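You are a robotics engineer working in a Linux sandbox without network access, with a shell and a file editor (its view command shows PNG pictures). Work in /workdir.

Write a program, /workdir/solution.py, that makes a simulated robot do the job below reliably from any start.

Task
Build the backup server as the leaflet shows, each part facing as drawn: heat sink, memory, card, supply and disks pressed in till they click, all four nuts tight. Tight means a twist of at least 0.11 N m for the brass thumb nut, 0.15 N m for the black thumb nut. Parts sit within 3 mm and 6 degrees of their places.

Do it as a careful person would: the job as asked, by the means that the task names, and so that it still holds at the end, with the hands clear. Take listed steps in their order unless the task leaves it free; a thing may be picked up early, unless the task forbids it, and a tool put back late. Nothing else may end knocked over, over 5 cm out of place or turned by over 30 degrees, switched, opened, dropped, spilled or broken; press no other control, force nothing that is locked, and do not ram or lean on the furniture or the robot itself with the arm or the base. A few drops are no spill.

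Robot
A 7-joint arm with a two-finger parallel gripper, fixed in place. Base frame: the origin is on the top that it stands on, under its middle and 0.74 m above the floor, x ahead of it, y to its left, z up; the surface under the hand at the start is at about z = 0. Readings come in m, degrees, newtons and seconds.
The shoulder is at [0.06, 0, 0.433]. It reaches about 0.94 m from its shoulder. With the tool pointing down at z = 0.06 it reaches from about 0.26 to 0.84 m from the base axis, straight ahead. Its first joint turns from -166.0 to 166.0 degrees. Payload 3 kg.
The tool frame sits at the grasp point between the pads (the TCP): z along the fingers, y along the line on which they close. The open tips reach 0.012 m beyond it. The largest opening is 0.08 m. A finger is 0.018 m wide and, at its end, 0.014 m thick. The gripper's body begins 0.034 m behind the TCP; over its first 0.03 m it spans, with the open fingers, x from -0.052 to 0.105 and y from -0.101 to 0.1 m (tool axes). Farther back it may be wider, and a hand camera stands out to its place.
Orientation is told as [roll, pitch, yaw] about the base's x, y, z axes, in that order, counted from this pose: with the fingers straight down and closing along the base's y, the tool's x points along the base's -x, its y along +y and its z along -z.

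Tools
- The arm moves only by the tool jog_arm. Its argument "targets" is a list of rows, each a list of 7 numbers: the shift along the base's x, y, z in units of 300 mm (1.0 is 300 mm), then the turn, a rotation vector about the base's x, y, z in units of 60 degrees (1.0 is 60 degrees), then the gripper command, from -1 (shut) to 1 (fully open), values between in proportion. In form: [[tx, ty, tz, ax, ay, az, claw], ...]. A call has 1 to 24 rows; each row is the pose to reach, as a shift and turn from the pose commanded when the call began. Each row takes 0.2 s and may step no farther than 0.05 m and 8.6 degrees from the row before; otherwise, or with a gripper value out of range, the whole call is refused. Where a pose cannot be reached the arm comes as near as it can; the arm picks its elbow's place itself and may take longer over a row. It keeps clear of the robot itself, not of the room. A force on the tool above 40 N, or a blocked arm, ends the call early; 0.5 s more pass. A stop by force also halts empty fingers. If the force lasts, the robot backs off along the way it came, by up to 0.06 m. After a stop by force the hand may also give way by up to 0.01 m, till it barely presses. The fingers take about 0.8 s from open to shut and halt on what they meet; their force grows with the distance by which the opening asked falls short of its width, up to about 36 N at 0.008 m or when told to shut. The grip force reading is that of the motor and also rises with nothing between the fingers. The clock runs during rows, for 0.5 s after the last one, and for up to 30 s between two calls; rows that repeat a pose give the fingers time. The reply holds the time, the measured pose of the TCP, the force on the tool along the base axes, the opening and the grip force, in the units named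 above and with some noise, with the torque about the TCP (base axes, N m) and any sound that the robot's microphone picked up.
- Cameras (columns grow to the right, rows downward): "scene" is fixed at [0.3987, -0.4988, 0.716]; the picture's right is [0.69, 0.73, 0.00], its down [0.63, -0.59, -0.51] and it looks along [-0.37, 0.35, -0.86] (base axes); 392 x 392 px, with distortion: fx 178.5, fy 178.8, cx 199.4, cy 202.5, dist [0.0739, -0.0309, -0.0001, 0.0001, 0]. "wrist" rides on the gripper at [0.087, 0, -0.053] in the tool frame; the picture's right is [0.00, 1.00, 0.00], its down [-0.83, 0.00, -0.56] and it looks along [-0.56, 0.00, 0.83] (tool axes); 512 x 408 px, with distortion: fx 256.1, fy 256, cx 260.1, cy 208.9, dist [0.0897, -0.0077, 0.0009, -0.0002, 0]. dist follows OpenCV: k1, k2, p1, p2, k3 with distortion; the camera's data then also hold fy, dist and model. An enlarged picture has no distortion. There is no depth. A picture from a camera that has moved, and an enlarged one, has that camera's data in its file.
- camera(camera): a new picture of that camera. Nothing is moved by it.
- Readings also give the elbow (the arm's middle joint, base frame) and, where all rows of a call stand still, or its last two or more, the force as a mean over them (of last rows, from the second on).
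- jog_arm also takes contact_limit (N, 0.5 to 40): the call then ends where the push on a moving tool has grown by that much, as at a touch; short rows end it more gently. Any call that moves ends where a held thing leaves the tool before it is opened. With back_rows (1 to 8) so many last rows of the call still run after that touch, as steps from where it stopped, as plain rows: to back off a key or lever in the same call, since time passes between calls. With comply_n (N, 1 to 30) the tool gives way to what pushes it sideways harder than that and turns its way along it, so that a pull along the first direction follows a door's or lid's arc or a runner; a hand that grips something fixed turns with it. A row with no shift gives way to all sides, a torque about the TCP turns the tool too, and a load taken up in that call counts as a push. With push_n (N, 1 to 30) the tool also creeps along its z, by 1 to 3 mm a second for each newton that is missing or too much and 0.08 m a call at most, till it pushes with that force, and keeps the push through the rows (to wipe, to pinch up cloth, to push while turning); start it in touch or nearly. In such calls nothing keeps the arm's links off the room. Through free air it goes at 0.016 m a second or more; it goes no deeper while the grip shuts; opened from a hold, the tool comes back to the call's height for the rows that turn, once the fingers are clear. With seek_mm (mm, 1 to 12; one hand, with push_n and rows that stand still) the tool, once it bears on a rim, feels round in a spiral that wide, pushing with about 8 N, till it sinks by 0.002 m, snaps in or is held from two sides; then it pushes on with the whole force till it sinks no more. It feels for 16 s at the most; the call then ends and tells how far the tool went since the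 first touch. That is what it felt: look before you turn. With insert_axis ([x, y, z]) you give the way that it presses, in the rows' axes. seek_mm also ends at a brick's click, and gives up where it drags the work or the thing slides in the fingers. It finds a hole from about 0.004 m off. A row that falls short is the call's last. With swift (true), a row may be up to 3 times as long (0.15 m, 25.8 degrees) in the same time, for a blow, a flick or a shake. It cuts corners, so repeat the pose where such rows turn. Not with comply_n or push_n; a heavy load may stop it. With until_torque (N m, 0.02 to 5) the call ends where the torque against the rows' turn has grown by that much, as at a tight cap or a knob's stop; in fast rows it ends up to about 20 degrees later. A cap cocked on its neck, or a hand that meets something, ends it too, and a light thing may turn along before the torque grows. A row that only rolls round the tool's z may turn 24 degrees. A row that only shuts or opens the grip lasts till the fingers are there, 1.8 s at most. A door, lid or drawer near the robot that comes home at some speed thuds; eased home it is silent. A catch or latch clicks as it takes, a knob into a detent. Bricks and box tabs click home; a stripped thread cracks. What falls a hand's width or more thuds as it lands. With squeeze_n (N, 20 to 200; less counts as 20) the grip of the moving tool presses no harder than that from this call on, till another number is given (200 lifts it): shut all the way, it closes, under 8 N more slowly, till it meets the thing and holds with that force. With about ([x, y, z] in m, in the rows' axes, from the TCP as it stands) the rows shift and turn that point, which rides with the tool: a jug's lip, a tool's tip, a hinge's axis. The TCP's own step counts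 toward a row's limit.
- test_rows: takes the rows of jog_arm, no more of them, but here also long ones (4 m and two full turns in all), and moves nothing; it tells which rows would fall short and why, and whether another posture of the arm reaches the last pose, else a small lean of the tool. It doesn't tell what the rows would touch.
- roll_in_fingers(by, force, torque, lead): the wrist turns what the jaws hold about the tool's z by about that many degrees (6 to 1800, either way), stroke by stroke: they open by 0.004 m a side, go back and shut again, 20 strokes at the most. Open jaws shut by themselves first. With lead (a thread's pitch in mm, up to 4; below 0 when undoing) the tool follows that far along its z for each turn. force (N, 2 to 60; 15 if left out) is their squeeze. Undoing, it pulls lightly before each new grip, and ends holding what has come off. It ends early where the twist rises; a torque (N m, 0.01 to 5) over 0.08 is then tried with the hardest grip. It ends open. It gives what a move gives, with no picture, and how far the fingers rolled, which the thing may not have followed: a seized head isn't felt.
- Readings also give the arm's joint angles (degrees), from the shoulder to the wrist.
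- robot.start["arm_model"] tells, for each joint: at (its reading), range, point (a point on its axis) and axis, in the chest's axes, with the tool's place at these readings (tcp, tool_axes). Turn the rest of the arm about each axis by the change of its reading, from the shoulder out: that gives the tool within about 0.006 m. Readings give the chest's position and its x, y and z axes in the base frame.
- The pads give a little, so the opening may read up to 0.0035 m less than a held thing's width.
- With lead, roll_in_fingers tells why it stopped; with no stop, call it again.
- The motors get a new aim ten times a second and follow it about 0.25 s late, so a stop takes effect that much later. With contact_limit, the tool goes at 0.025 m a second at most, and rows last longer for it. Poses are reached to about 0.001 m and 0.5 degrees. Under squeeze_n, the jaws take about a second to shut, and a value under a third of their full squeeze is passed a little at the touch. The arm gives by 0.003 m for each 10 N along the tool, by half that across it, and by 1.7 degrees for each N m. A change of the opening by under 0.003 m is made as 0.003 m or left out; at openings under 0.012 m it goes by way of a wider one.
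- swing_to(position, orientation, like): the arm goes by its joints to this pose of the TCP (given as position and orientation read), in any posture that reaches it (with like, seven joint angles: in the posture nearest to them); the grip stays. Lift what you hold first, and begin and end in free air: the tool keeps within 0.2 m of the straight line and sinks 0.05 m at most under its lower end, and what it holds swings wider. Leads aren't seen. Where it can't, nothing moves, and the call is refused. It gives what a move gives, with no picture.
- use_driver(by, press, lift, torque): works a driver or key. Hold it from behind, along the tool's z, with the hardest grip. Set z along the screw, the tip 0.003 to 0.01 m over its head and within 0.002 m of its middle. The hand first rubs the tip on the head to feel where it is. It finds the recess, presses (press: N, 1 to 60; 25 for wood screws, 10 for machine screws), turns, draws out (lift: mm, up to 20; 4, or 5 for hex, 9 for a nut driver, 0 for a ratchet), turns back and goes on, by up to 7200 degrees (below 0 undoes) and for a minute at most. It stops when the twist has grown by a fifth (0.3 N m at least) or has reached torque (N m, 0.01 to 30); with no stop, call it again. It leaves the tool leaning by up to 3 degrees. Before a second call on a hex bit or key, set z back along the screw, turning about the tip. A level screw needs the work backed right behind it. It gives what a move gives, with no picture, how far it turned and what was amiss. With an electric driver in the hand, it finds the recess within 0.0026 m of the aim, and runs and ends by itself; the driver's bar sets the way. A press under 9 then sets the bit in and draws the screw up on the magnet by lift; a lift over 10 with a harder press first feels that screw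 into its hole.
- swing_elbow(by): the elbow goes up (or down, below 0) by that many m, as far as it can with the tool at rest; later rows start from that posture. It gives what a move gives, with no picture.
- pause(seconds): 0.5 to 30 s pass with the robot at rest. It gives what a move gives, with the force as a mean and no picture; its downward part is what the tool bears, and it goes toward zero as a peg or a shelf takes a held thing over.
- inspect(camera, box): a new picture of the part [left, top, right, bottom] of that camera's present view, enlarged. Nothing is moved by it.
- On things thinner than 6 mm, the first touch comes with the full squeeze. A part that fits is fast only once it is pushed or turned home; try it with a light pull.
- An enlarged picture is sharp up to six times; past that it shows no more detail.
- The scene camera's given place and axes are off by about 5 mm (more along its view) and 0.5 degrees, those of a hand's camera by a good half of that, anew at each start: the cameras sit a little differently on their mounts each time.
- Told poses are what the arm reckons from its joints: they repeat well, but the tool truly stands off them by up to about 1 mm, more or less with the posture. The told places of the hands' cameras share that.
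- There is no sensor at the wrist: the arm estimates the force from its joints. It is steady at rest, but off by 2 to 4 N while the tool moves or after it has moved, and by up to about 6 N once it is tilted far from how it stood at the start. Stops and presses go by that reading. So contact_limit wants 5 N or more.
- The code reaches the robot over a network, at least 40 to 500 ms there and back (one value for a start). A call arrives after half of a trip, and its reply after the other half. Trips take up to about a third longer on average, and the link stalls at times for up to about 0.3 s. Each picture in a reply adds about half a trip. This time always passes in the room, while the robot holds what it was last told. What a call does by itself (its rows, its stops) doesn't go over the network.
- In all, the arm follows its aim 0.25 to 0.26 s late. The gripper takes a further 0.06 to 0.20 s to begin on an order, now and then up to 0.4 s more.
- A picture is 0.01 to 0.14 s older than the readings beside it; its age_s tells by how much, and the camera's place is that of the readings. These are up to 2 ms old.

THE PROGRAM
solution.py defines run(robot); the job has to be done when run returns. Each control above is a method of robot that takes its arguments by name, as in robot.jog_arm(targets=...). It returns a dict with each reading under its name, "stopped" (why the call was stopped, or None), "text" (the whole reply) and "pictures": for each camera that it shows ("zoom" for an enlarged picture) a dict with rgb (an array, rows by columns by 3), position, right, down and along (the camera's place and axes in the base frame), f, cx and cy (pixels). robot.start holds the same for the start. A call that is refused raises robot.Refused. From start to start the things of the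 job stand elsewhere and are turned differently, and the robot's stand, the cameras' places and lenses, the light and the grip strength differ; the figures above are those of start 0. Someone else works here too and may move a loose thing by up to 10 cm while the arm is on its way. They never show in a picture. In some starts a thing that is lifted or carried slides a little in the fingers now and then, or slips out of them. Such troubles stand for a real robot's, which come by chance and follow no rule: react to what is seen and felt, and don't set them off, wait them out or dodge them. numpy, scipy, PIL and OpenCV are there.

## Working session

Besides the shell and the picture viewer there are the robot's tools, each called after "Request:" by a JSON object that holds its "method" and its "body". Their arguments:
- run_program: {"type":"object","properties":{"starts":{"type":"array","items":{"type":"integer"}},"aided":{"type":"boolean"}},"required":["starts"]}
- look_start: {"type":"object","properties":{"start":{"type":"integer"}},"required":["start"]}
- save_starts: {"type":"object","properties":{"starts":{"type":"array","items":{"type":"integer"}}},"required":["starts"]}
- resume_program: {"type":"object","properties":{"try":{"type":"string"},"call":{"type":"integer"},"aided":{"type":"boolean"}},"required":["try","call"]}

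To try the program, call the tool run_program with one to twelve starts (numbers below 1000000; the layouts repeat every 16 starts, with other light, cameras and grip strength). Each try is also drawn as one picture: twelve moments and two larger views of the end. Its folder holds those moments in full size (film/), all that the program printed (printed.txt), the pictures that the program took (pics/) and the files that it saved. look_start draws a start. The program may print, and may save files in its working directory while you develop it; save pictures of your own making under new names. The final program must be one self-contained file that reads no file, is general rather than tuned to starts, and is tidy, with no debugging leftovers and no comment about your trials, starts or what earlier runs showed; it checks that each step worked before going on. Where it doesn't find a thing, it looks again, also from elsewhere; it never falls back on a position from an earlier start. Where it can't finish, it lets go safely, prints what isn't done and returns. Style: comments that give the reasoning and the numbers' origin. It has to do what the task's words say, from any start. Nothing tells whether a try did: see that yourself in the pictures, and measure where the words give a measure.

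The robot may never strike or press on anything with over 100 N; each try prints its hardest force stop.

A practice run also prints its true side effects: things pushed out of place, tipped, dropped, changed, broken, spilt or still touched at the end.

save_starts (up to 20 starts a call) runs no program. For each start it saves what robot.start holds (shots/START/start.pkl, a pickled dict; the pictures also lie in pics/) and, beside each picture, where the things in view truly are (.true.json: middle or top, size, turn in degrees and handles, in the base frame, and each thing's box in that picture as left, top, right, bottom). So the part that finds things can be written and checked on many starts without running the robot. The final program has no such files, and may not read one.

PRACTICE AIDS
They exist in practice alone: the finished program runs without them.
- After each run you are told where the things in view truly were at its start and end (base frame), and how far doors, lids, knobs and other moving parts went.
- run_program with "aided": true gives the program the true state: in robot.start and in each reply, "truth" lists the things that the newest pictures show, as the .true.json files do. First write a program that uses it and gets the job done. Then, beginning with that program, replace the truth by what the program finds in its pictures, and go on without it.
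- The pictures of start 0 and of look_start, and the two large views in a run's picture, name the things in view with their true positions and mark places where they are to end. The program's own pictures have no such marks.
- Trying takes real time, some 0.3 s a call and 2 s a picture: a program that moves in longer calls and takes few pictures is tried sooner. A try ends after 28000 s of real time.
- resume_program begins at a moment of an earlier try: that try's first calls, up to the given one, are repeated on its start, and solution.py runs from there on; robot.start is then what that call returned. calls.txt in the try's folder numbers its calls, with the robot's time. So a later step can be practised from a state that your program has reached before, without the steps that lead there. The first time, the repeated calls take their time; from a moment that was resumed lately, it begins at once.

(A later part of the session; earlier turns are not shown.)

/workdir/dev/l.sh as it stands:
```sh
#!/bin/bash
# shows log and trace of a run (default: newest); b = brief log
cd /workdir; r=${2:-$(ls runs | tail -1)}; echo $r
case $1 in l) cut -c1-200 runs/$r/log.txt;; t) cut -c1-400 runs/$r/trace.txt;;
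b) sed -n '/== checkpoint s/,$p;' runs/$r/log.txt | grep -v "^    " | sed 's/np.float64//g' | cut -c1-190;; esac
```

```bash
cd /workdir
for s in 0 7; do echo "#### $s"; dev/l.sh b 033_start$s | grep -v "examine\|^  v" | tail -14 | cut -c1-160; grep -B3 -A3 "left the tool" runs/033_start$s/trace.txt | sed 's/ T \[[^]]*\]//; s/ q \[.*\] |/ |/; s/roll: [^/]*//' | cut -c1-220; done; grep -h "checkpoint" runs/033_start4/log.txt | tail -1;  ls -l --time-style=full-iso runs/033_start*/log.txt | cut -c44-52,69-
```

```text
#### 0
swing [ -18.   25.   20.  164. -133.   12.  -46.] 0
swing [ -18.   25.   20.  164. -133.   12.  -46.] 0
swing [ -18.   25.   20.  164. -133.   12.  -46.] 0
swing [ -18.   25.   20.  164. -133.   12.  -46.] 0
swing [ -18.   25.   20.  164. -133.   12.  -46.] 0
swing [ -18.   25.   20.  164. -133.   12.  -46.] 0
swing [ -18.   25.   20.  164. -133.   12.  -46.] 0
swing [ -18.   25.   20.  164. -133.   12.  -46.] 0
swing [ -18.   25.   20.  164. -133.   12.  -46.] 0
swing [ -18.   25.   20.  164. -133.   12.  -46.] 0
swing [ -18.   25.   20.  164. -133.   12.  -46.] 0
swing [ -18.   25.   20.  164. -133.   12.  -46.] 0
swing [ -18.   25.   20.  164. -133.   12.  -46.] 0
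TROUBLE 292 the brass thumb nut is not to be found
124 jog_arm 5 {} t 159.8 [204.5 229.7  51.4] [0.0, 0.1, -165.1] F [-0.2, 0.3, -0.3] w 0.0267 0.1 | 
125 jog_arm 7 {'contact_limit': 7} t 162.0 [205.2 230.3  31.1] [0.0, 0.1, -164.6] F [0.4, 0.8, 1.2] w 0.0267 0.0 | 
126 jog_arm 2 {} t 163.4 [205.2 230.3  31.2] [0.0, 0.1, -164.6] F [0.5, 0.6, 1.3] w 0.0165 35.5 | mean force: [0.45, 0.63, 1.32] / 
127 jog_arm 6 {} t 165.1 [205.2 230.2  56.7] [0.0, 0.1, -164.6] F [0.0, -1.0, -0.9] w 0.0 28.1 | / stopped in row 6: the held thing left the tool; the commanded pose is now the measured one
128 test_rows every row is in reach
129 jog_arm 5 {} t 167.3 [205.  230.   96.9] [0.0, 0.1, -164.6] F [1.0, 0.7, -1.7] w 0.0 27.8 | mean force: [0.79, 0.54, -1.47] / 
130 test_rows every row is in reach
#### 7
swing [ 15.  40.  34. 134. -61.  24. -78.] 0
swing [ 15.  40.  34. 134. -61.  24. -78.] 0
swing [ 15.  40.  34. 134. -61.  24. -78.] 0
swing [ 15.  40.  34. 134. -61.  24. -78.] 0
swing [ 15.  40.  34. 134. -61.  24. -78.] 0
swing [ 15.  40.  34. 134. -61.  24. -78.] 0
swing [ 15.  40.  34. 134. -61.  24. -78.] 0
swing [ 15.  40.  34. 134. -61.  24. -78.] 0
swing [ 15.  40.  34. 134. -61.  24. -78.] 0
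swing [ 15.  40.  34. 134. -61.  24. -78.] 0
swing [ 15.  40.  34. 134. -61.  24. -78.] 0
swing [ 15.  40.  34. 134. -61.  24. -78.] 0
swing [ 15.  40.  34. 134. -61.  24. -78.] 0
TROUBLE 136 the mainboard is not to be found
105 jog_arm 5 {} t 105.6 [306.  401.4  56.7] [0.0, 0.1, -179.8] F [-0.9, -0.3, 0.7] w 0.0309 0.1 | 
106 jog_arm 6 {'contact_limit': 7} t 107.5 [305.9 401.1  37.6] [0.0, 0.1, -179.8] F [1.0, 0.5, 2.2] w 0.0309 0.0 | 
107 jog_arm 2 {} t 108.9 [306.  401.   37.6] [-0.1, 0.0, -179.8] F [0.9, 0.4, 2.1] w 0.0213 28.4 | mean force: [0.77, 0.36, 2.31] / 
108 jog_arm 6 {} t 110.6 [306.2 401.   61.9] [0.0, 0.1, -179.8] F [1.1, 0.6, -1.1] w 0.0 22.3 | / stopped in row 6: the held thing left the tool; the commanded pose is now the measured one
109 test_rows every row is in reach
110 jog_arm 4 {} t 112.3 [306.6 401.   91.6] [0.0, 0.1, -179.8] F [0.0, 0.0, -0.9] w 0.0 21.7 | mean force: [-0.14, -0.19, -0.85] / 
111 jog_arm 2 {} t 113.4 [306.7 401.   91.6] [0.0, 0.1, -179.8] F [-0.1, -0.1, -0.9] w 0.0 22.1 | mean force: [-0.02, -0.04, -0.87] / 
== checkpoint 15 1319 cpu 231.25 t 2047.50 MB 327
9:57:20.4uns/033_start0/log.txt
9:56:05.8uns/033_start1/log.txt
9:51:08.9uns/033_start13/log.txt
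9:46:32.6uns/033_start2/log.txt
0:24:22.9uns/033_start4/log.txt
9:48:24.4uns/033_start7/log.txt
0:08:05.7uns/033_start8/log.txt
9:55:31.3uns/033_start9/log.txt
```

```bash
cd /workdir && cat > dev/tr.sh <<'EOF'
#!/bin/bash
# tr.sh run first last : compact trace
awk -v a=$2 -v b=$3 '{if ($1 ~ /^[0-9]+$/) n=$1; if (n>=a && n<=b) print}' /workdir/runs/$1/trace.txt | sed -E 's/ T \[[^]]*\]//; s/roll: [^/]*\/?//; s/mean force: [^/]*\/?//; s/stops so far: [0-9]+, the hardest at [0-9]+ N//; s/; the commanded pose is now the measured one//; s/ \{\}//; s/ +/ /g; s/\(the readings are from after the stop\)//; s/the force on the tool changed by as much as was asked/touch/; s/another posture of the arm reaches the last pose/other/' | grep -v "every row is in reach" | cut -c1-${4:-200}
EOF
chmod +x dev/tr.sh; dev/l.sh b 033_start8 | grep -v "^  v\|^swing" | cut -c1-150 | sed -n '1,22p;/checkpoint 8/,$p' | head -60
```

```text
033_start8
== checkpoint s 85 cpu 29.68 t 88.40 MB 251
choose mainboard 5.95 cost 0.00 width 22.00 lean 0 yaw 45 4
  examine v048 mainboard [0.7, 0.7, 0.34, 0.7, 0.36, 0.7, 0.23, 0.24, 0.18, 0.24, 0.2, 0.23] [636.01 120.75   7.83] -135 0.00
pick mainboard off plan [-0.46  0.05 -0.1 ] [ 0.02 -0.01 -0.08]
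  gripped 21.70 [-0.13 -0.11 -0.33]
  load v049 0.59 0.68 [-0.57 -0.11 -2.64] [ 0.05  3.19 -0.23]
  base v050 0.82 [-1.13  1.57 -0.12] [-0.02  0.09  0.1 ]
  lowered [ 0.54 -0.21  0.34] [0.3 2.4 0.2]
  seated v051 0.72 [-0.39  0.39  0.13] [ 0.13 -0.13 -0.04]
  base v052 0.75 [0.12 0.24 0.03] [-0.02 -0.09 -0.14]
== checkpoint 0 112 cpu 33.38 t 129.20 MB 271
choose brass thumb nut 2.83 cost 2.34 width 17.50 lean -52 yaw 75 3904
  examine v053 brass thumb nut [0.78, 0.79, 0.74, 0.27, 0.74, 0.38] [347.99 233.21   8.81] -157 90.00
pick brass thumb nut off plan [-0.98 -0.3   0.13] [ 0.02 -0.05 -0.27]
  gripped 16.70 [-0.24 -0.33 -0.1 ]
  load v054 0.78 0.78 [-0.89 -0.39  0.74] [-0.27 -0.17  0.08]
  lowered [0.44 0.18 0.83] [-2.2 -1.4  4.3]
choose brass thumb nut 5.93 cost 0.00 width 17.50 lean 0 yaw 105 34
  examine v055 brass thumb nut [0.73, 0.73, 0.67, 0.67] [  64.26 -202.87   47.6 ] -105 0.00
pick brass thumb nut off plan [ 0.16 -0.53 -0.06] [0.01 0.23 0.15]
  gripped 17.10 [ 0.05  0.17 -0.2 ]
== checkpoint 8 650 cpu 79.73 t 1079.00 MB 271
choose fan 5.73 cost 0.00 width 15.00 lean 0 yaw -45 8
  examine v110 fan [0.91, 0.91, 0.54, 0.87, 0.54, 0.87] [ 155.21 -234.18    8.41] 45 0.10
pick fan off plan [-0.78  0.52  0.3 ] [-0.02  0.02  0.06]
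  gripped 14.30 [-0.13 -0.06 -0.41]
  load v111 0.75 0.75 [ 0.2   0.59 -0.04] [ 0.05 -0.47 -0.24]
  base v112 0.66 [-0.34  0.97 -0.61] [-0.29 -0.29 -0.09]
  lowered [-0.15  0.02  0.03] [ 1.3 -0.1  3.4]
  seated v113 0.87 [0.27 0.56 0.65] [ 0.61 -0.2  -0.7 ]
== checkpoint 9 683 cpu 81.66 t 1125.60 MB 271
choose fan 5.33 cost 0.20 width 50.00 lean 0 yaw 45 10
  examine v114 fan [0.93, 0.93, 0.37, 0.93, 0.38, 0.93] [  71.02 -330.4     8.06] 9 0.00
pick fan off plan [-0.86  0.81 -0.12] [-0.02  0.01 -0.09]
TROUBLE 701 the arm stopped on its way: stopped in row 2: the force on the tool passed its limit at 43 N (the readings are from after the stop); the c
choose fan 4.34 cost 0.20 width 50.00 lean 0 yaw 45 114
  examine v115 fan [0.93, 0.93, 0.37, 0.92, 0.37, 0.92] [  71.1  -330.52    8.03] 9 0.00
pick fan off plan [ 0.07 -0.13 -0.02] [ 0.   -0.01  0.03]
TROUBLE 711 the arm stopped on its way: stopped in row 2: the force on the tool passed its limit at 50 N (the readings are from after the stop); the c
choose fan 3.87 cost 0.20 width 50.00 lean 0 yaw 45 332
  examine v116 fan [0.92, 0.92, 0.37, 0.92, 0.37, 0.92] [  71.23 -330.24    8.01] 9 0.00
pick fan off plan [ 0.13  0.28 -0.03] [ 0.    0.01 -0.  ]
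TROUBLE 720 the arm stopped on its way: stopped in row 5: the force on the tool passed its limit at 40 N (the readings are from after the stop); the c
choose fan 3.68 cost 0.20 width 50.00 lean 0 yaw 45 409
  examine v117 fan [0.92, 0.92, 0.37, 0.92, 0.37, 0.92] [  70.93 -330.32    8.13] 9 0.00
pick fan off plan [-0.3  -0.07  0.12] [-0.   -0.    0.01]
TROUBLE 730 the arm stopped on its way: stopped in row 2: the force on the tool passed its limit at 49 N (the readings are from after the stop); the c
choose fan 3.61 cost 0.20 width 50.00 lean 0 yaw 45 436
  examine v118 fan [0.92, 0.92, 0.37, 0.92, 0.37, 0.92] [  71.17 -330.35    7.92] 9 0.00
pick fan off plan [ 0.23 -0.04 -0.21] [-0.   -0.   -0.01]
TROUBLE 740 the arm stopped on its way: stopped in row 2: the force on the tool passed its limit at 46 N (the readings are from after the stop); the c
choose fan 3.58 cost 0.20 width 50.00 lean 0 yaw 45 444
  examine v119 fan [0.93, 0.93, 0.36, 0.92, 0.37, 0.92] [  71.24 -330.67    8.1 ] 9 0.00
pick fan off plan [ 0.08 -0.32  0.18] [-0.01  0.01  0.02]
TROUBLE 750 the arm stopped on its way: stopped in row 2: the force on the tool passed its limit at 43 N (the readings are from after the stop); the c
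choose fan 3.57 cost 0.20 width 50.00 lean 0 yaw 45 444
  examine v120 fan [0.92, 0.92, 0.36, 0.92, 0.38, 0.92] [  71.07 -330.57    7.89] 9 0.00
pick fan off plan [-0.18  0.1  -0.21] [ 0.   -0.01 -0.  ]
TROUBLE 760 the arm stopped on its way: stopped in row 2: the force on the tool passed its limit at 49 N (the readings are from after the stop); the c
```

```bash
cd /workdir; wc -l src/*.py
```

```text
   130 src/10_geometry.py
   401 src/20_arm.py
   436 src/30_vision.py
   138 src/40_parts.py
   273 src/45_scene.py
   277 src/50_handling.py
   251 src/60_building.py
    36 src/70_main.py
  1942 total
```

```bash
cd /workdir; cat src/10_geometry.py src/20_arm.py
```

```text
import itertools
import math
import re

import cv2
import numpy as np
from scipy.optimize import least_squares
from scipy.spatial.transform import Rotation

# Lengths are in metres and angles in degrees; part drawings are in millimetres.
MM = 0.001
X, Y, Z = np.eye(3)
SIDES = (1, -1)


class Trouble(Exception):
    """A step did not work out; the caller may try again."""


class Hindered(Trouble):
    """The arm could not work in the pose that was chosen; another pose may do."""


def rot(axis, degrees):
    """Rotation matrices about x, y or z (axis 0, 1 or 2) for any array of angles."""
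    angle = np.radians(np.asarray(degrees, float))
    i, j = (axis + 1) % 3, (axis + 2) % 3
    R = np.zeros(angle.shape + (3, 3))
    R[..., axis, axis] = 1
    R[..., i, i] = R[..., j, j] = np.cos(angle)
    R[..., j, i] = np.sin(angle)
    R[..., i, j] = -np.sin(angle)
    return R


def turn_by(rotation_vector):
    return Rotation.from_rotvec(rotation_vector, degrees=True).as_matrix()


def turn_between(first, second):
    """The rotation vector, in the outer frame, that takes one orientation to another."""
    return Rotation.from_matrix(second @ first.T).as_rotvec(degrees=True)


def wrap(degrees, period=360):
    return (degrees + period / 2) % period - period / 2


def norm(v):
    return np.linalg.norm(v, axis=-1)


def unit(v):
    return v / np.maximum(norm(v), 1e-12)[..., None]


class Pose:
    """A rigid placement; `@` chains poses or places points."""

    def __init__(self, t=(0, 0, 0), R=np.eye(3)):
        self.t, self.R = np.array(t, float), np.array(R, float)

    def __matmul__(self, other):
        if isinstance(other, Pose):
            return Pose(self.t + self.R @ other.t, self.R @ other.R)
        return np.asarray(other) @ self.R.T + self.t

    @property
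    def inv(self):
        return Pose(-self.R.T @ self.t, self.R.T)

    @property
    def yaw(self):
        return math.degrees(math.atan2(self.R[1, 0], self.R[0, 0]))

    @property
    def tilt(self):
        return math.degrees(math.acos(np.clip(self.R[2, 2], -1, 1)))

    def shifted(self, by):
        return Pose(self.t + by, self.R)

    def towards(self, other, share):
        return Pose(self.t + share * (other.t - self.t), turn_by(share * turn_between(self.R, other.R)) @ self.R)


def at(x, y, z, yaw=0):
    """A pose given in millimetres."""
    return Pose(np.array([x, y, z]) * MM, rot(2, yaw))


class Boxes:
    """Oriented boxes: centres, axes (as columns) and half sizes."""

    def __init__(self, centres, axes, halves):
        self.centres, self.axes, self.halves = centres, axes, halves

    @staticmethod
    def of(spans):
        """From rows of (x0, x1, y0, y1, z0, z1) in millimetres."""
        spans = np.array(spans, float).reshape(-1, 3, 2) * MM
        return Boxes(spans.mean(2), np.tile(np.eye(3), (len(spans), 1, 1)), abs(spans[..., 1] - spans[..., 0]) / 2)

    @staticmethod
    def join(sets):
        sets = list(sets) + [Boxes.of([])]
        return Boxes(*(np.concatenate([getattr(s, name) for s in sets]) for name in ("centres", "axes", "halves")))

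    def placed(self, pose):
        return Boxes(pose @ self.centres, pose.R @ self.axes, self.halves)

    def gaps(self, origins, turns, others, far=0.04):
        """For each placement of these boxes, a lower bound (at most `far`) on their distance to the others."""
        centres = origins[:, None] + np.einsum("nij,mj->nmi", turns, self.centres)
        local = np.einsum("kji,nmkj->nmki", others.axes, centres[:, :, None] - others.centres, optimize=True)
        rough = norm(np.maximum(abs(local) - others.halves, 0)) - norm(self.halves)[:, None]
        n, m, k = np.nonzero(rough < far)
        # Separating-axis test in the frame of the other box: six face normals and nine edge pairs.
        mine = others.axes[k].transpose(0, 2, 1) @ turns[n] @ self.axes[m]
        edges = mine.transpose(0, 2, 1)
        crossed = np.cross(np.eye(3)[None, :, None], edges[:, None]).reshape(-1, 9, 3)
        crossed = np.where(norm(crossed)[..., None] > 1e-3, unit(crossed), X)
        normals = np.concatenate([np.broadcast_to(np.eye(3), edges.shape), edges, crossed], 1)
        apart = (abs(normals @ local[n, m, k][..., None]) - abs(normals) @ others.halves[k][..., None]
                 - abs(normals @ mine) @ self.halves[m][..., None])
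        result = np.full(len(origins), far)
        np.minimum.at(result, n, apart[..., 0].max(1))
        return result


# ---------------------------------------------------------------------------------------------------------------------
# The arm: kinematics, clearance and motion
# ---------------------------------------------------------------------------------------------------------------------

# Link offsets and joint ranges as robot.start["arm_model"] gives them, reduced to the all-zero posture.
SHOULDER = np.array([0.06, 0, 0.433])
UPPER_ARM = np.array([0.0825, 0, 0.316])
FOREARM = np.array([-0.0825, 0, 0.384])
WRIST_TO_TCP = np.array([-0.088, 0, 0.207])
JOINT_RANGE = np.array([[-164, 164], [-99, 99], [-164, 164], [6, 174], [-164, 164], [-33, 179], [-209, 119]], float)
DOWN = np.diag([-1.0, 1, -1])  # the tool's axes at orientation [0, 0, 0]
FULL_OPENING = 0.08
OUT_OF_REACH = "out of reach"

# Outlines, from the data sheet and pictures of the robot. Tool frame: palm (two steps), box on its back, camera,
# camera strut and flange; then the handle and the cable plug.
HAND = Boxes.of([(-21, 21, -102, 102, -55, -34), (-29, 29, -103, 103, -100, -55), (-53, -20, -19, 19, -73, -34),
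                 (74, 111, -15, 15, -80, -46), (25, 80, -6, 6, -97, -65), (-45, 45, -45, 45, -160, -100)])
FITTINGS = Boxes.of([(0, 75, -80, 0, -138, -102), (-35, 0, 0, 112, -118, -78)])
WRIST = Boxes.of([(-135, 50, -60, 60, -55, 55)])  # in the frame after joint 6
LOWER_FOREARM = Boxes.of([(-55, 55, -125, 125, -200, 55)])  # in the frame after joint 5
# The mounting plate overhangs the table; on it stand the foot and the column, here as balls (x, y, z, radius).
# The sizes include the berth that the arm itself gives them, as test_rows tells it.
PLATE = Boxes.of([(-300, 144, -131, 215, 64, 98)])
COLUMN = np.r_[[(53, 70, 164, 55), (57, 35, 165, 76), (60, 0, 167, 95), (60, 0, 190, 90)],
               np.linspace((60, 0, 240, 72), (60, 0, 500, 78), 11)] * MM
# With the elbow folded, the wrist comes close to the shoulder's housing. Balls after joint 1, joint 5 and joint 6:
HOUSING = np.array([(0, y, 0, 56) for y in (-74, -37, 0, 37, 74)] + [(0, 0, -z, 57) for z in range(40, 201, 40)]) * MM
FOREARM_BALLS = np.array([(0, 85, 0, 46), (0, 45, 0, 48), (0, 85, -60, 40), (0, 75, -120, 35), (0, 30, -200, 55)]) * MM
WRIST_BALLS = np.array([(0, 0, 0, 52), (-44, 0, 0, 48), (-88, 0, -40, 46), (-88, 0, 0, 46), (-88, 0, 60, 45)]) * MM
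LINK_MARGIN = 0.016  # the arm stops when these come about this close
SWING_MARGIN = 0.028  # swing_to keeps this much farther off them than jog_arm does


def fingers(opening):
    """Pad and two steps of the slanted shank of each finger, in the tool frame."""
    half = opening / MM / 2
    steps = [(9, 0, 14, -9, 12), (9.5, 6, 22, -22, -9), (10.5, 14, 27, -34, -22)]
    return Boxes.of([(-x, x, side * (half + y0), side * (half + y1), z0, z1)
                     for side in (1, -1) for x, y0, y1, z0, z1 in steps])


def tool_turn(yaw, lean=0):
    """Tool axes for a yaw, leaning about the closing line; a positive lean raises the camera."""
    return rot(2, yaw) @ rot(1, lean) @ DOWN


def forward(q):
    """TCP, tool axes, wrist centre and the axes after joints 5 and 6, for an array of postures."""
    upper = rot(2, q[..., 0]) @ rot(1, q[..., 1]) @ rot(2, q[..., 2])
    fore = upper @ rot(1, q[..., 3])
    wrist = SHOULDER + upper @ UPPER_ARM + fore @ FOREARM
    fifth = fore @ rot(2, q[..., 4])
    sixth = fifth @ rot(1, q[..., 5])
    return wrist + sixth @ WRIST_TO_TCP, sixth @ rot(2, q[..., 6]), wrist, fifth, sixth


def postures(pose, step=3.0):
    """All postures that reach a pose: joint 7 is swept, the rest follows in closed form."""
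    q7 = np.arange(*JOINT_RANGE[6], step)
    sixth = pose.R @ rot(2, -q7)
    to_shoulder = SHOULDER - pose.t + sixth @ WRIST_TO_TCP
    a, b = norm(UPPER_ARM), norm(FOREARM)
    found = []
    with np.errstate(invalid="ignore"):
        q4 = np.degrees(np.arccos((norm(to_shoulder) ** 2 - a * a - b * b) / (2 * a * b))
                        + math.atan2(UPPER_ARM[0], UPPER_ARM[2]) - math.atan2(FOREARM[0], FOREARM[2]))
        from_fore = -(FOREARM + rot(1, -q4) @ UPPER_ARM)
        from_sixth = np.einsum("nji,nj->ni", sixth, to_shoulder)
        spread = np.arccos(from_fore[:, 2] / np.hypot(from_sixth[:, 0], from_sixth[:, 2]))
        for wrist_side in (1, -1):
            q6 = wrap(np.degrees(wrist_side * spread - np.arctan2(from_sixth[:, 0], from_sixth[:, 2])))
            v = np.einsum("nij,nj->ni", rot(1, q6), from_sixth)
            q5 = wrap(np.degrees(np.arctan2(from_fore[:, 1], from_fore[:, 0]) - np.arctan2(v[:, 1], v[:, 0])))
            upper = sixth @ rot(1, -q6) @ rot(2, -q5) @ rot(1, -q4)
            for s in (1, -1):
                q1, q2, q3 = np.degrees([np.arctan2(s * upper[:, 1, 2], s * upper[:, 0, 2]),
                                         s * np.arccos(np.clip(upper[:, 2, 2], -1, 1)),
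                                         np.arctan2(s * upper[:, 2, 1], -s * upper[:, 2, 0])])
                found.append(np.stack([q1, q2, q3, q4, q5, q6, q7], 1))
        found = np.concatenate(found)
        return found[joint_room(found) > 0.5]


def joint_room(q):
    return np.minimum(q - JOINT_RANGE[:, 0], JOINT_RANGE[:, 1] - q).min(-1)


def body_gaps(boxes, origins, turns):
    """Distance of tool-frame boxes from the robot's own plate and column."""
    gaps = boxes.gaps(origins, turns, PLATE)
    local = np.einsum("nji,nkj->nki", turns, COLUMN[:, :3] - origins[:, None])
    local = np.einsum("mji,nkmj->nkmi", boxes.axes, local[:, :, None] - boxes.centres, optimize=True)
    return np.minimum(gaps, (norm(np.maximum(abs(local) - boxes.halves, 0)) - COLUMN[:, 3:]).min((1, 2)))


def shoulder_gaps(q):
    """Distance of the forearm and the wrist from the shoulder's housing, for an array of postures."""
    _, _, wrist, fifth, sixth = forward(q)
    balls = np.concatenate([fifth @ FOREARM_BALLS[:, :3].T, sixth @ WRIST_BALLS[:, :3].T], 2) + (wrist - SHOULDER)[..., None]
    apart = norm((rot(2, -q[:, 0]) @ balls).transpose(0, 2, 1)[:, :, None] - HOUSING[:, :3])
    return (apart - np.r_[FOREARM_BALLS, WRIST_BALLS][:, 3:] - HOUSING[:, 3]).min((1, 2))


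def leeway(q):
    """How far (degrees) postures are from the joints' ends, or from the shoulder's housing at 3 mm a degree."""
    return np.minimum(joint_room(q), (shoulder_gaps(q) - LINK_MARGIN) / 0.003) if len(q) else np.zeros(0)


def stack(poses):
    return np.array([p.t for p in poses]), np.array([p.R for p in poses])


def line(first, last, spacing=0.01):
    count = 2 + int(max(norm(last.t - first.t) / spacing, norm(turn_between(first.R, last.R)) / 7))
    return [first.towards(last, share) for share in np.linspace(0, 1, count)]


class Clearance:
    """How much room the arm has among given obstacles, with a given opening and load (tool frame)."""

    def __init__(self, obstacles, opening, load=None):
        self.obstacles, self.opening = obstacles, opening
        self.hand = Boxes.join([HAND, fingers(opening)] + ([] if load is None else [load]))
        self.moving = Boxes.join([self.hand, FITTINGS])

    def gaps(self, origins, turns):
        """For each pose of the tool, its distance from the things and from the robot's own body."""
        return self.moving.gaps(origins, turns, self.obstacles), body_gaps(self.hand, origins, turns)

    def to_things(self, poses):
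        return self.moving.gaps(*stack(poses), self.obstacles).min()

    def to_body(self, poses):
        return body_gaps(self.hand, *stack(poses)).min()

    def are_open(self, things, body):
        """Whether a swing can begin or end at such distances."""
        return (things > 0.028) & (body > SWING_MARGIN + 0.004)

    def of_links(self, q):
        _, _, wrist, fifth, sixth = forward(q)
        return np.minimum.reduce([WRIST.gaps(wrist, sixth, self.obstacles), body_gaps(WRIST, wrist, sixth) + 0.01,
                                  LOWER_FOREARM.gaps(wrist, fifth, self.obstacles), shoulder_gaps(q) - LINK_MARGIN])

    def of_postures(self, q):
        things, body = self.gaps(*forward(q)[:2])
        return np.minimum.reduce([things, self.of_links(q), 4 * (body - SWING_MARGIN) + 0.01])

    def joint_room(self, poses):
        """How far (degrees) the joints stay from their ends along these poses, in the best posture that is clear."""
        choices, room = posture_choices(poses, np.zeros(7))
        return room[self.of_links(choices) > 0.012].max(initial=0) if len(choices) else 0

    def ways_out(self, poses):
        """Ways from the first pose to open air, shortest first: straight up, then level, outwards or sideways."""
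        tool = poses[0]
        headings = rot(2, [0, 45, -45, 90, -90]) @ unit((tool.t - SHOULDER) * [1, 1, 0])
        shifts = np.arange(0, 0.23, 0.01)[:, None, None, None] * Z + headings[:, None] * np.arange(0, 0.12, 0.01)[:, None]
        origins = tool.t + shifts.reshape(-1, 3)
        things, body = np.reshape(self.gaps(origins, np.tile(tool.R, (len(origins), 1, 1))), (2, *shifts.shape[:3]))
        clear = ((np.minimum.accumulate(body[:, :1, :1]) > min(body[0, 0, 0], 0) - 0.002) & self.are_open(things, body)
                 & (np.minimum.accumulate(things, 2) > 0.011) & (np.minimum.accumulate(body, 2) > 0))
        shifts = sorted(shifts[clear], key=lambda shift: shift[2] + 1.3 * norm(shift[:2]) - 0.2 * shift @ headings[0])
        while shifts:
            way = [tool.shifted(shifts[0] * Z), tool.shifted(shifts[0])]
            if self.joint_room(way[::-1] + poses) > 2:
                yield way
            shifts = [shift for shift in shifts if norm(shift - shifts[0]) > 0.018]


def posture_choices(poses, near):
    """Postures for the first pose, best first, from which the following poses can be reached in the same manner."""
    start = postures(poses[0])
    room = leeway(start)
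    for pose in poses[1:]:
        later = postures(pose)
        if not len(start) or not len(later):
            return start[:0], room[:0]
        # Joints 1 and 3 trade off freely while the upper arm is upright, so the wrist and elbow tell the manner.
        change = abs(start[:, None, 3:] - later[None, :, 3:]).max(2)
        change = np.maximum(change, abs(start[:, None, :3] - later[None, :, :3]).max(2) / 3)
        room = np.minimum(room, np.where(change < 35, leeway(later)[None] - change / 20, -1).max(1))
    cost = (-12 * np.minimum(room, 12) + 0.25 * abs(start - near).max(1) + 2 * np.maximum(abs(start[:, 1]) - 50, 0)
            + 0.3 * abs(start[:, 2]))
    order = np.argsort(cost)
    order = order[room[order] > 0]
    return start[order], room[order]


def joint_line(first, last, spacing=2.5):
    return np.linspace(first, last, 2 + int(abs(last - first).max() / spacing))


def plan_path(start, goal, clearance, random):
    """Corner postures of a clear path in joint space, or None. Wide berths are tried first."""
    ends = np.array([start, goal])
    end_tcp, end_turns = forward(ends)[:2]
    end_gaps = clearance.of_postures(ends)
    if end_gaps.min() < 0.002:
        return None
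    least_down = min(0.7, -end_turns[:, 2, 2].max() - 0.1)  # the tool stays within 45 degrees of pointing down

    def clear(q, berth):
        tcp, turns = forward(q)[:2]
        # An end may itself lie closer to something; the berth asked for grows with the distance from it.
        wanted = np.clip((end_gaps - 0.002 + 0.15 * norm(tcp[:, None] - end_tcp)).min(1), 0.002, berth)
        return (-turns[:, 2, 2]).min() > least_down and (clearance.of_postures(q) >= wanted).all()

    def free(a, b, berth):
        q = joint_line(a, b)
        return clear(q[::4], berth) and clear(q, berth)

    def sample():
        q = start + (goal - start) * random.uniform(-0.1, 1.1)
        q += random.normal(0, 1, 7) * [15, 12, 15, 10, 20, 15, 25] * random.uniform(0.3, 2) - [0, 8, 0, 4, 0, 0, 0]
        return np.clip(q, JOINT_RANGE[:, 0] + 3, JOINT_RANGE[:, 1] - 3)

    for berth, rounds in ((0.03, 120), (0.018, 250), (0.010, 400)):
        if free(start, goal, berth):
            return [goal]
        trees = [[start]], [[goal]]  # each entry is the path from that end to a node
        for _ in range(rounds):
            q = sample()
            if not clear(q[None], berth):
                continue
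            links = []
            for tree in trees:
                nearest = sorted(tree, key=lambda path: norm(path[-1] - q) + 10 * len(path))[:2]
                links.append(next((path for path in nearest if free(path[-1], q, berth)), None))
                if links[-1]:
                    tree.append(links[-1] + [q])
            if all(links):
                path, corners = links[0] + [q] + links[1][::-1], []
                while len(path) > 1:
                    skip = next(i for i in range(len(path) - 1, 0, -1) if i == 1 or free(path[0], path[i], berth))
                    path = path[skip:]
                    corners.append(path[0])
                return corners
    return None


def routes(first, last):
    """Ways for the tool round the robot from one pose to another: ever higher and wider, and turning either way."""
    offsets = [pose.t - SHOULDER for pose in (first, last)]
    bearings, radii = np.array([(math.degrees(math.atan2(v[1], v[0])), norm(v[:2])) for v in offsets]).T
    short = wrap(Pose(R=last.R @ first.R.T).yaw)
    for lift, bulge in sorted(itertools.product((0, 0.03, 0.07, 0.12), (0, 0.04, 0.09)), key=sum):
        level = max(first.t[2], last.t[2]) + lift
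        for turn in (short, short - math.copysign(360, short)):
            lean = turn_between(first.R, rot(2, -turn) @ last.R)
            yield turn, [Pose(SHOULDER * X + level * Z + rot(2, np.interp(s, (0, 1), bearings)) @ X
                              * (np.interp(s, (0, 1), radii) + bulge * math.sin(math.pi * s)),
                              rot(2, s * turn) @ turn_by(s * lean) @ first.R) for s in np.linspace(0, 1, 9)] + [last]


def through(corners, spacing):
    """Poses along the straight lines between corners, less the first."""
    return [pose for a, b in zip(corners, corners[1:]) for pose in line(a, b, spacing)[1:]]


class Arm:
    """The robot's controls, with the commanded pose kept track of."""

    def __init__(self, robot):
        self.robot = robot
        self.random = np.random.default_rng(0)
        self.opening = FULL_OPENING  # as commanded
        self.heard = ""
        self.note(robot.start)
        self.aim = self.pose

    def note(self, reply):
        self.reply = reply
        self.pose = Pose(reply["position"], Rotation.from_euler("xyz", reply["orientation"], degrees=True).as_matrix() @ DOWN)
        self.q = np.array(reply["joint angles"])
        self.width = reply["width"]
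        self.force = np.array(reply.get("mean force", reply["ft_force"]))
        self.heard += "".join(re.findall("heard:.*", reply["text"]))
        return reply

    def rows(self, poses, openings=None):
        return [[*map(float, (p.t - self.aim.t) / 0.3), *map(float, turn_between(self.aim.R, p.R) / 60),
                 float(2 * opening / FULL_OPENING - 1)] for p, opening in zip(poses, openings or itertools.repeat(self.opening))]

    def run_rows(self, poses, openings=None, **options):
        """One jog_arm call through these poses; returns why it stopped early, or None."""
        reply = self.note(self.robot.jog_arm(targets=self.rows(poses, openings), **options))
        stopped = reply["stopped"] or (OUT_OF_REACH if OUT_OF_REACH in reply["text"] else None)
        self.aim = self.pose if stopped or "push_n" in options else poses[-1]
        self.opening = openings[-1] if openings else self.opening
        return stopped

    def follow(self, corners, step=0.02, **options):
        """Goes along straight lines; returns why it stopped early, or None."""
        poses = through([self.aim] + list(corners), step) + [corners[-1]]
        for first in range(0, len(poses), 24):
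            stopped = self.run_rows(poses[first:first + 24], **options)
            if stopped:
                return stopped
        return None

    def shift(self, by, **options):
        return self.follow([self.aim.shifted(by)], **options)

    def go(self, *corners, step=0.02):
        """Moves through free air, where any stop is trouble."""
        stopped = self.follow(corners, step)
        if stopped:
            raise Hindered("the arm stopped on its way: " + stopped)

    def settle(self, goal, point=0 * Z):
        """Goes to a nearby pose, with a point of the tool's frame right on its place.

        The joints stick and slip, so the arm stops up to 1 mm off its aim; but its readings tell by how much.
        """
        aim = goal
        for gain in (0.7, 0.5, 0.5, 0.4, 0.4, 0.4):
            self.go(aim, step=0.008)
            miss = goal @ point - self.pose @ point
            LOG("    settle", miss / MM, turn_between(self.pose.R, goal.R))
            if norm(miss[:2]) < 0.55 * MM and abs(miss[2]) < 1 * MM:
                break
            aim = aim.shifted(gain * miss)

    def can_follow(self, corners):
        return "fall short" not in self.robot.test_rows(targets=self.rows(corners))["text"]

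    def can_reach(self, pose, opening):
        """Whether, by the arm's own reckoning, some posture reaches this pose clear of the robot itself."""
        text = self.robot.test_rows(targets=self.rows([pose], [opening]))["text"]
        return "fall short" not in text or "another posture" in text

    def set_opening(self, opening):
        self.opening = opening
        # Letting go of a part that has latched can jolt the arm into a stop, which also halts the fingers.
        if self.run_rows([self.aim] * 2) and opening:
            self.run_rows([self.aim] * 2)

    def swing(self, goal_q):
        """Follows the straight line in joint space, in stretches short enough for swing_to to take them directly."""
        q, stretch = joint_line(self.q, goal_q)[1:], 12
        while len(q):
            end = q[:stretch][-1]
            tcp, turn = forward(end)[:2]
            orientation = Rotation.from_matrix(turn @ DOWN).as_euler("xyz", degrees=True)
            try:
                reply = self.note(self.robot.swing_to(position=tcp.tolist(), orientation=orientation.tolist(), like=end.tolist()))
            except self.robot.Refused:
                if stretch == 1:
                    return False
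                stretch //= 2
                continue
            self.aim = self.pose if reply["stopped"] else Pose(tcp, turn)
            if reply["stopped"]:
                raise Hindered("the arm stopped on its way: " + reply["stopped"])
            q = q[stretch:]
        return True

    def is_well_placed(self, poses, clearance):
        """Whether the present posture, carried on through these poses, keeps the links off things and off each other."""
        q = self.q[None]
        for options in map(postures, poses):
            if not len(options):
                return False
            q = options[np.argmin(abs(options - q) @ [0.3, 0.3, 0.3, 0.3, 1, 0.3, 1])][None]
            if shoulder_gaps(q)[0] < min(0.04, shoulder_gaps(options).max() - 0.015):
                return False
        return clearance.of_links(q)[0] > 0.008 and joint_room(self.q) > 0.5

    def travel(self, poses, clearance):
        """Goes to the first pose through free air, in a posture that can go on through the others, if it can."""
        berth = np.clip(clearance.to_things([self.aim, poses[0]]) - 0.002, 0.003, 0.025)
        failed = []
        for turn, route in routes(self.aim, poses[0]):
            way = through([self.aim] + route, 0.02)
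            if failed.count(turn) < 3 and clearance.to_things(way) > berth and clearance.to_body(way) > 0.008:
                if self.can_follow(route + poses[1:]):
                    stopped = self.follow(route, 0.04)
                    if stopped not in (None, OUT_OF_REACH):
                        raise Hindered("the arm stopped on its way: " + stopped)
                    if not stopped and self.is_well_placed(poses, clearance) and self.can_follow(poses):
                        return True
                    break
                failed.append(turn)
        # The arm does not get there in its present manner, so it changes its posture on the way.
        LOG("swing", self.q.round(), len(failed))
        choices = posture_choices(poses, self.q)[0]
        if len(choices):
            choices = choices[clearance.of_links(choices) > 0.012]
        for _ in range(4):
            if not len(choices):
                break
            goal = choices[0]
            choices = choices[abs(choices - goal)[:, 4:].max(1) > 12]
            corners = plan_path(self.q, goal, clearance, self.random)
            if corners and all(self.swing(corner) for corner in corners) and self.can_follow(poses):
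                return True
        return False
```

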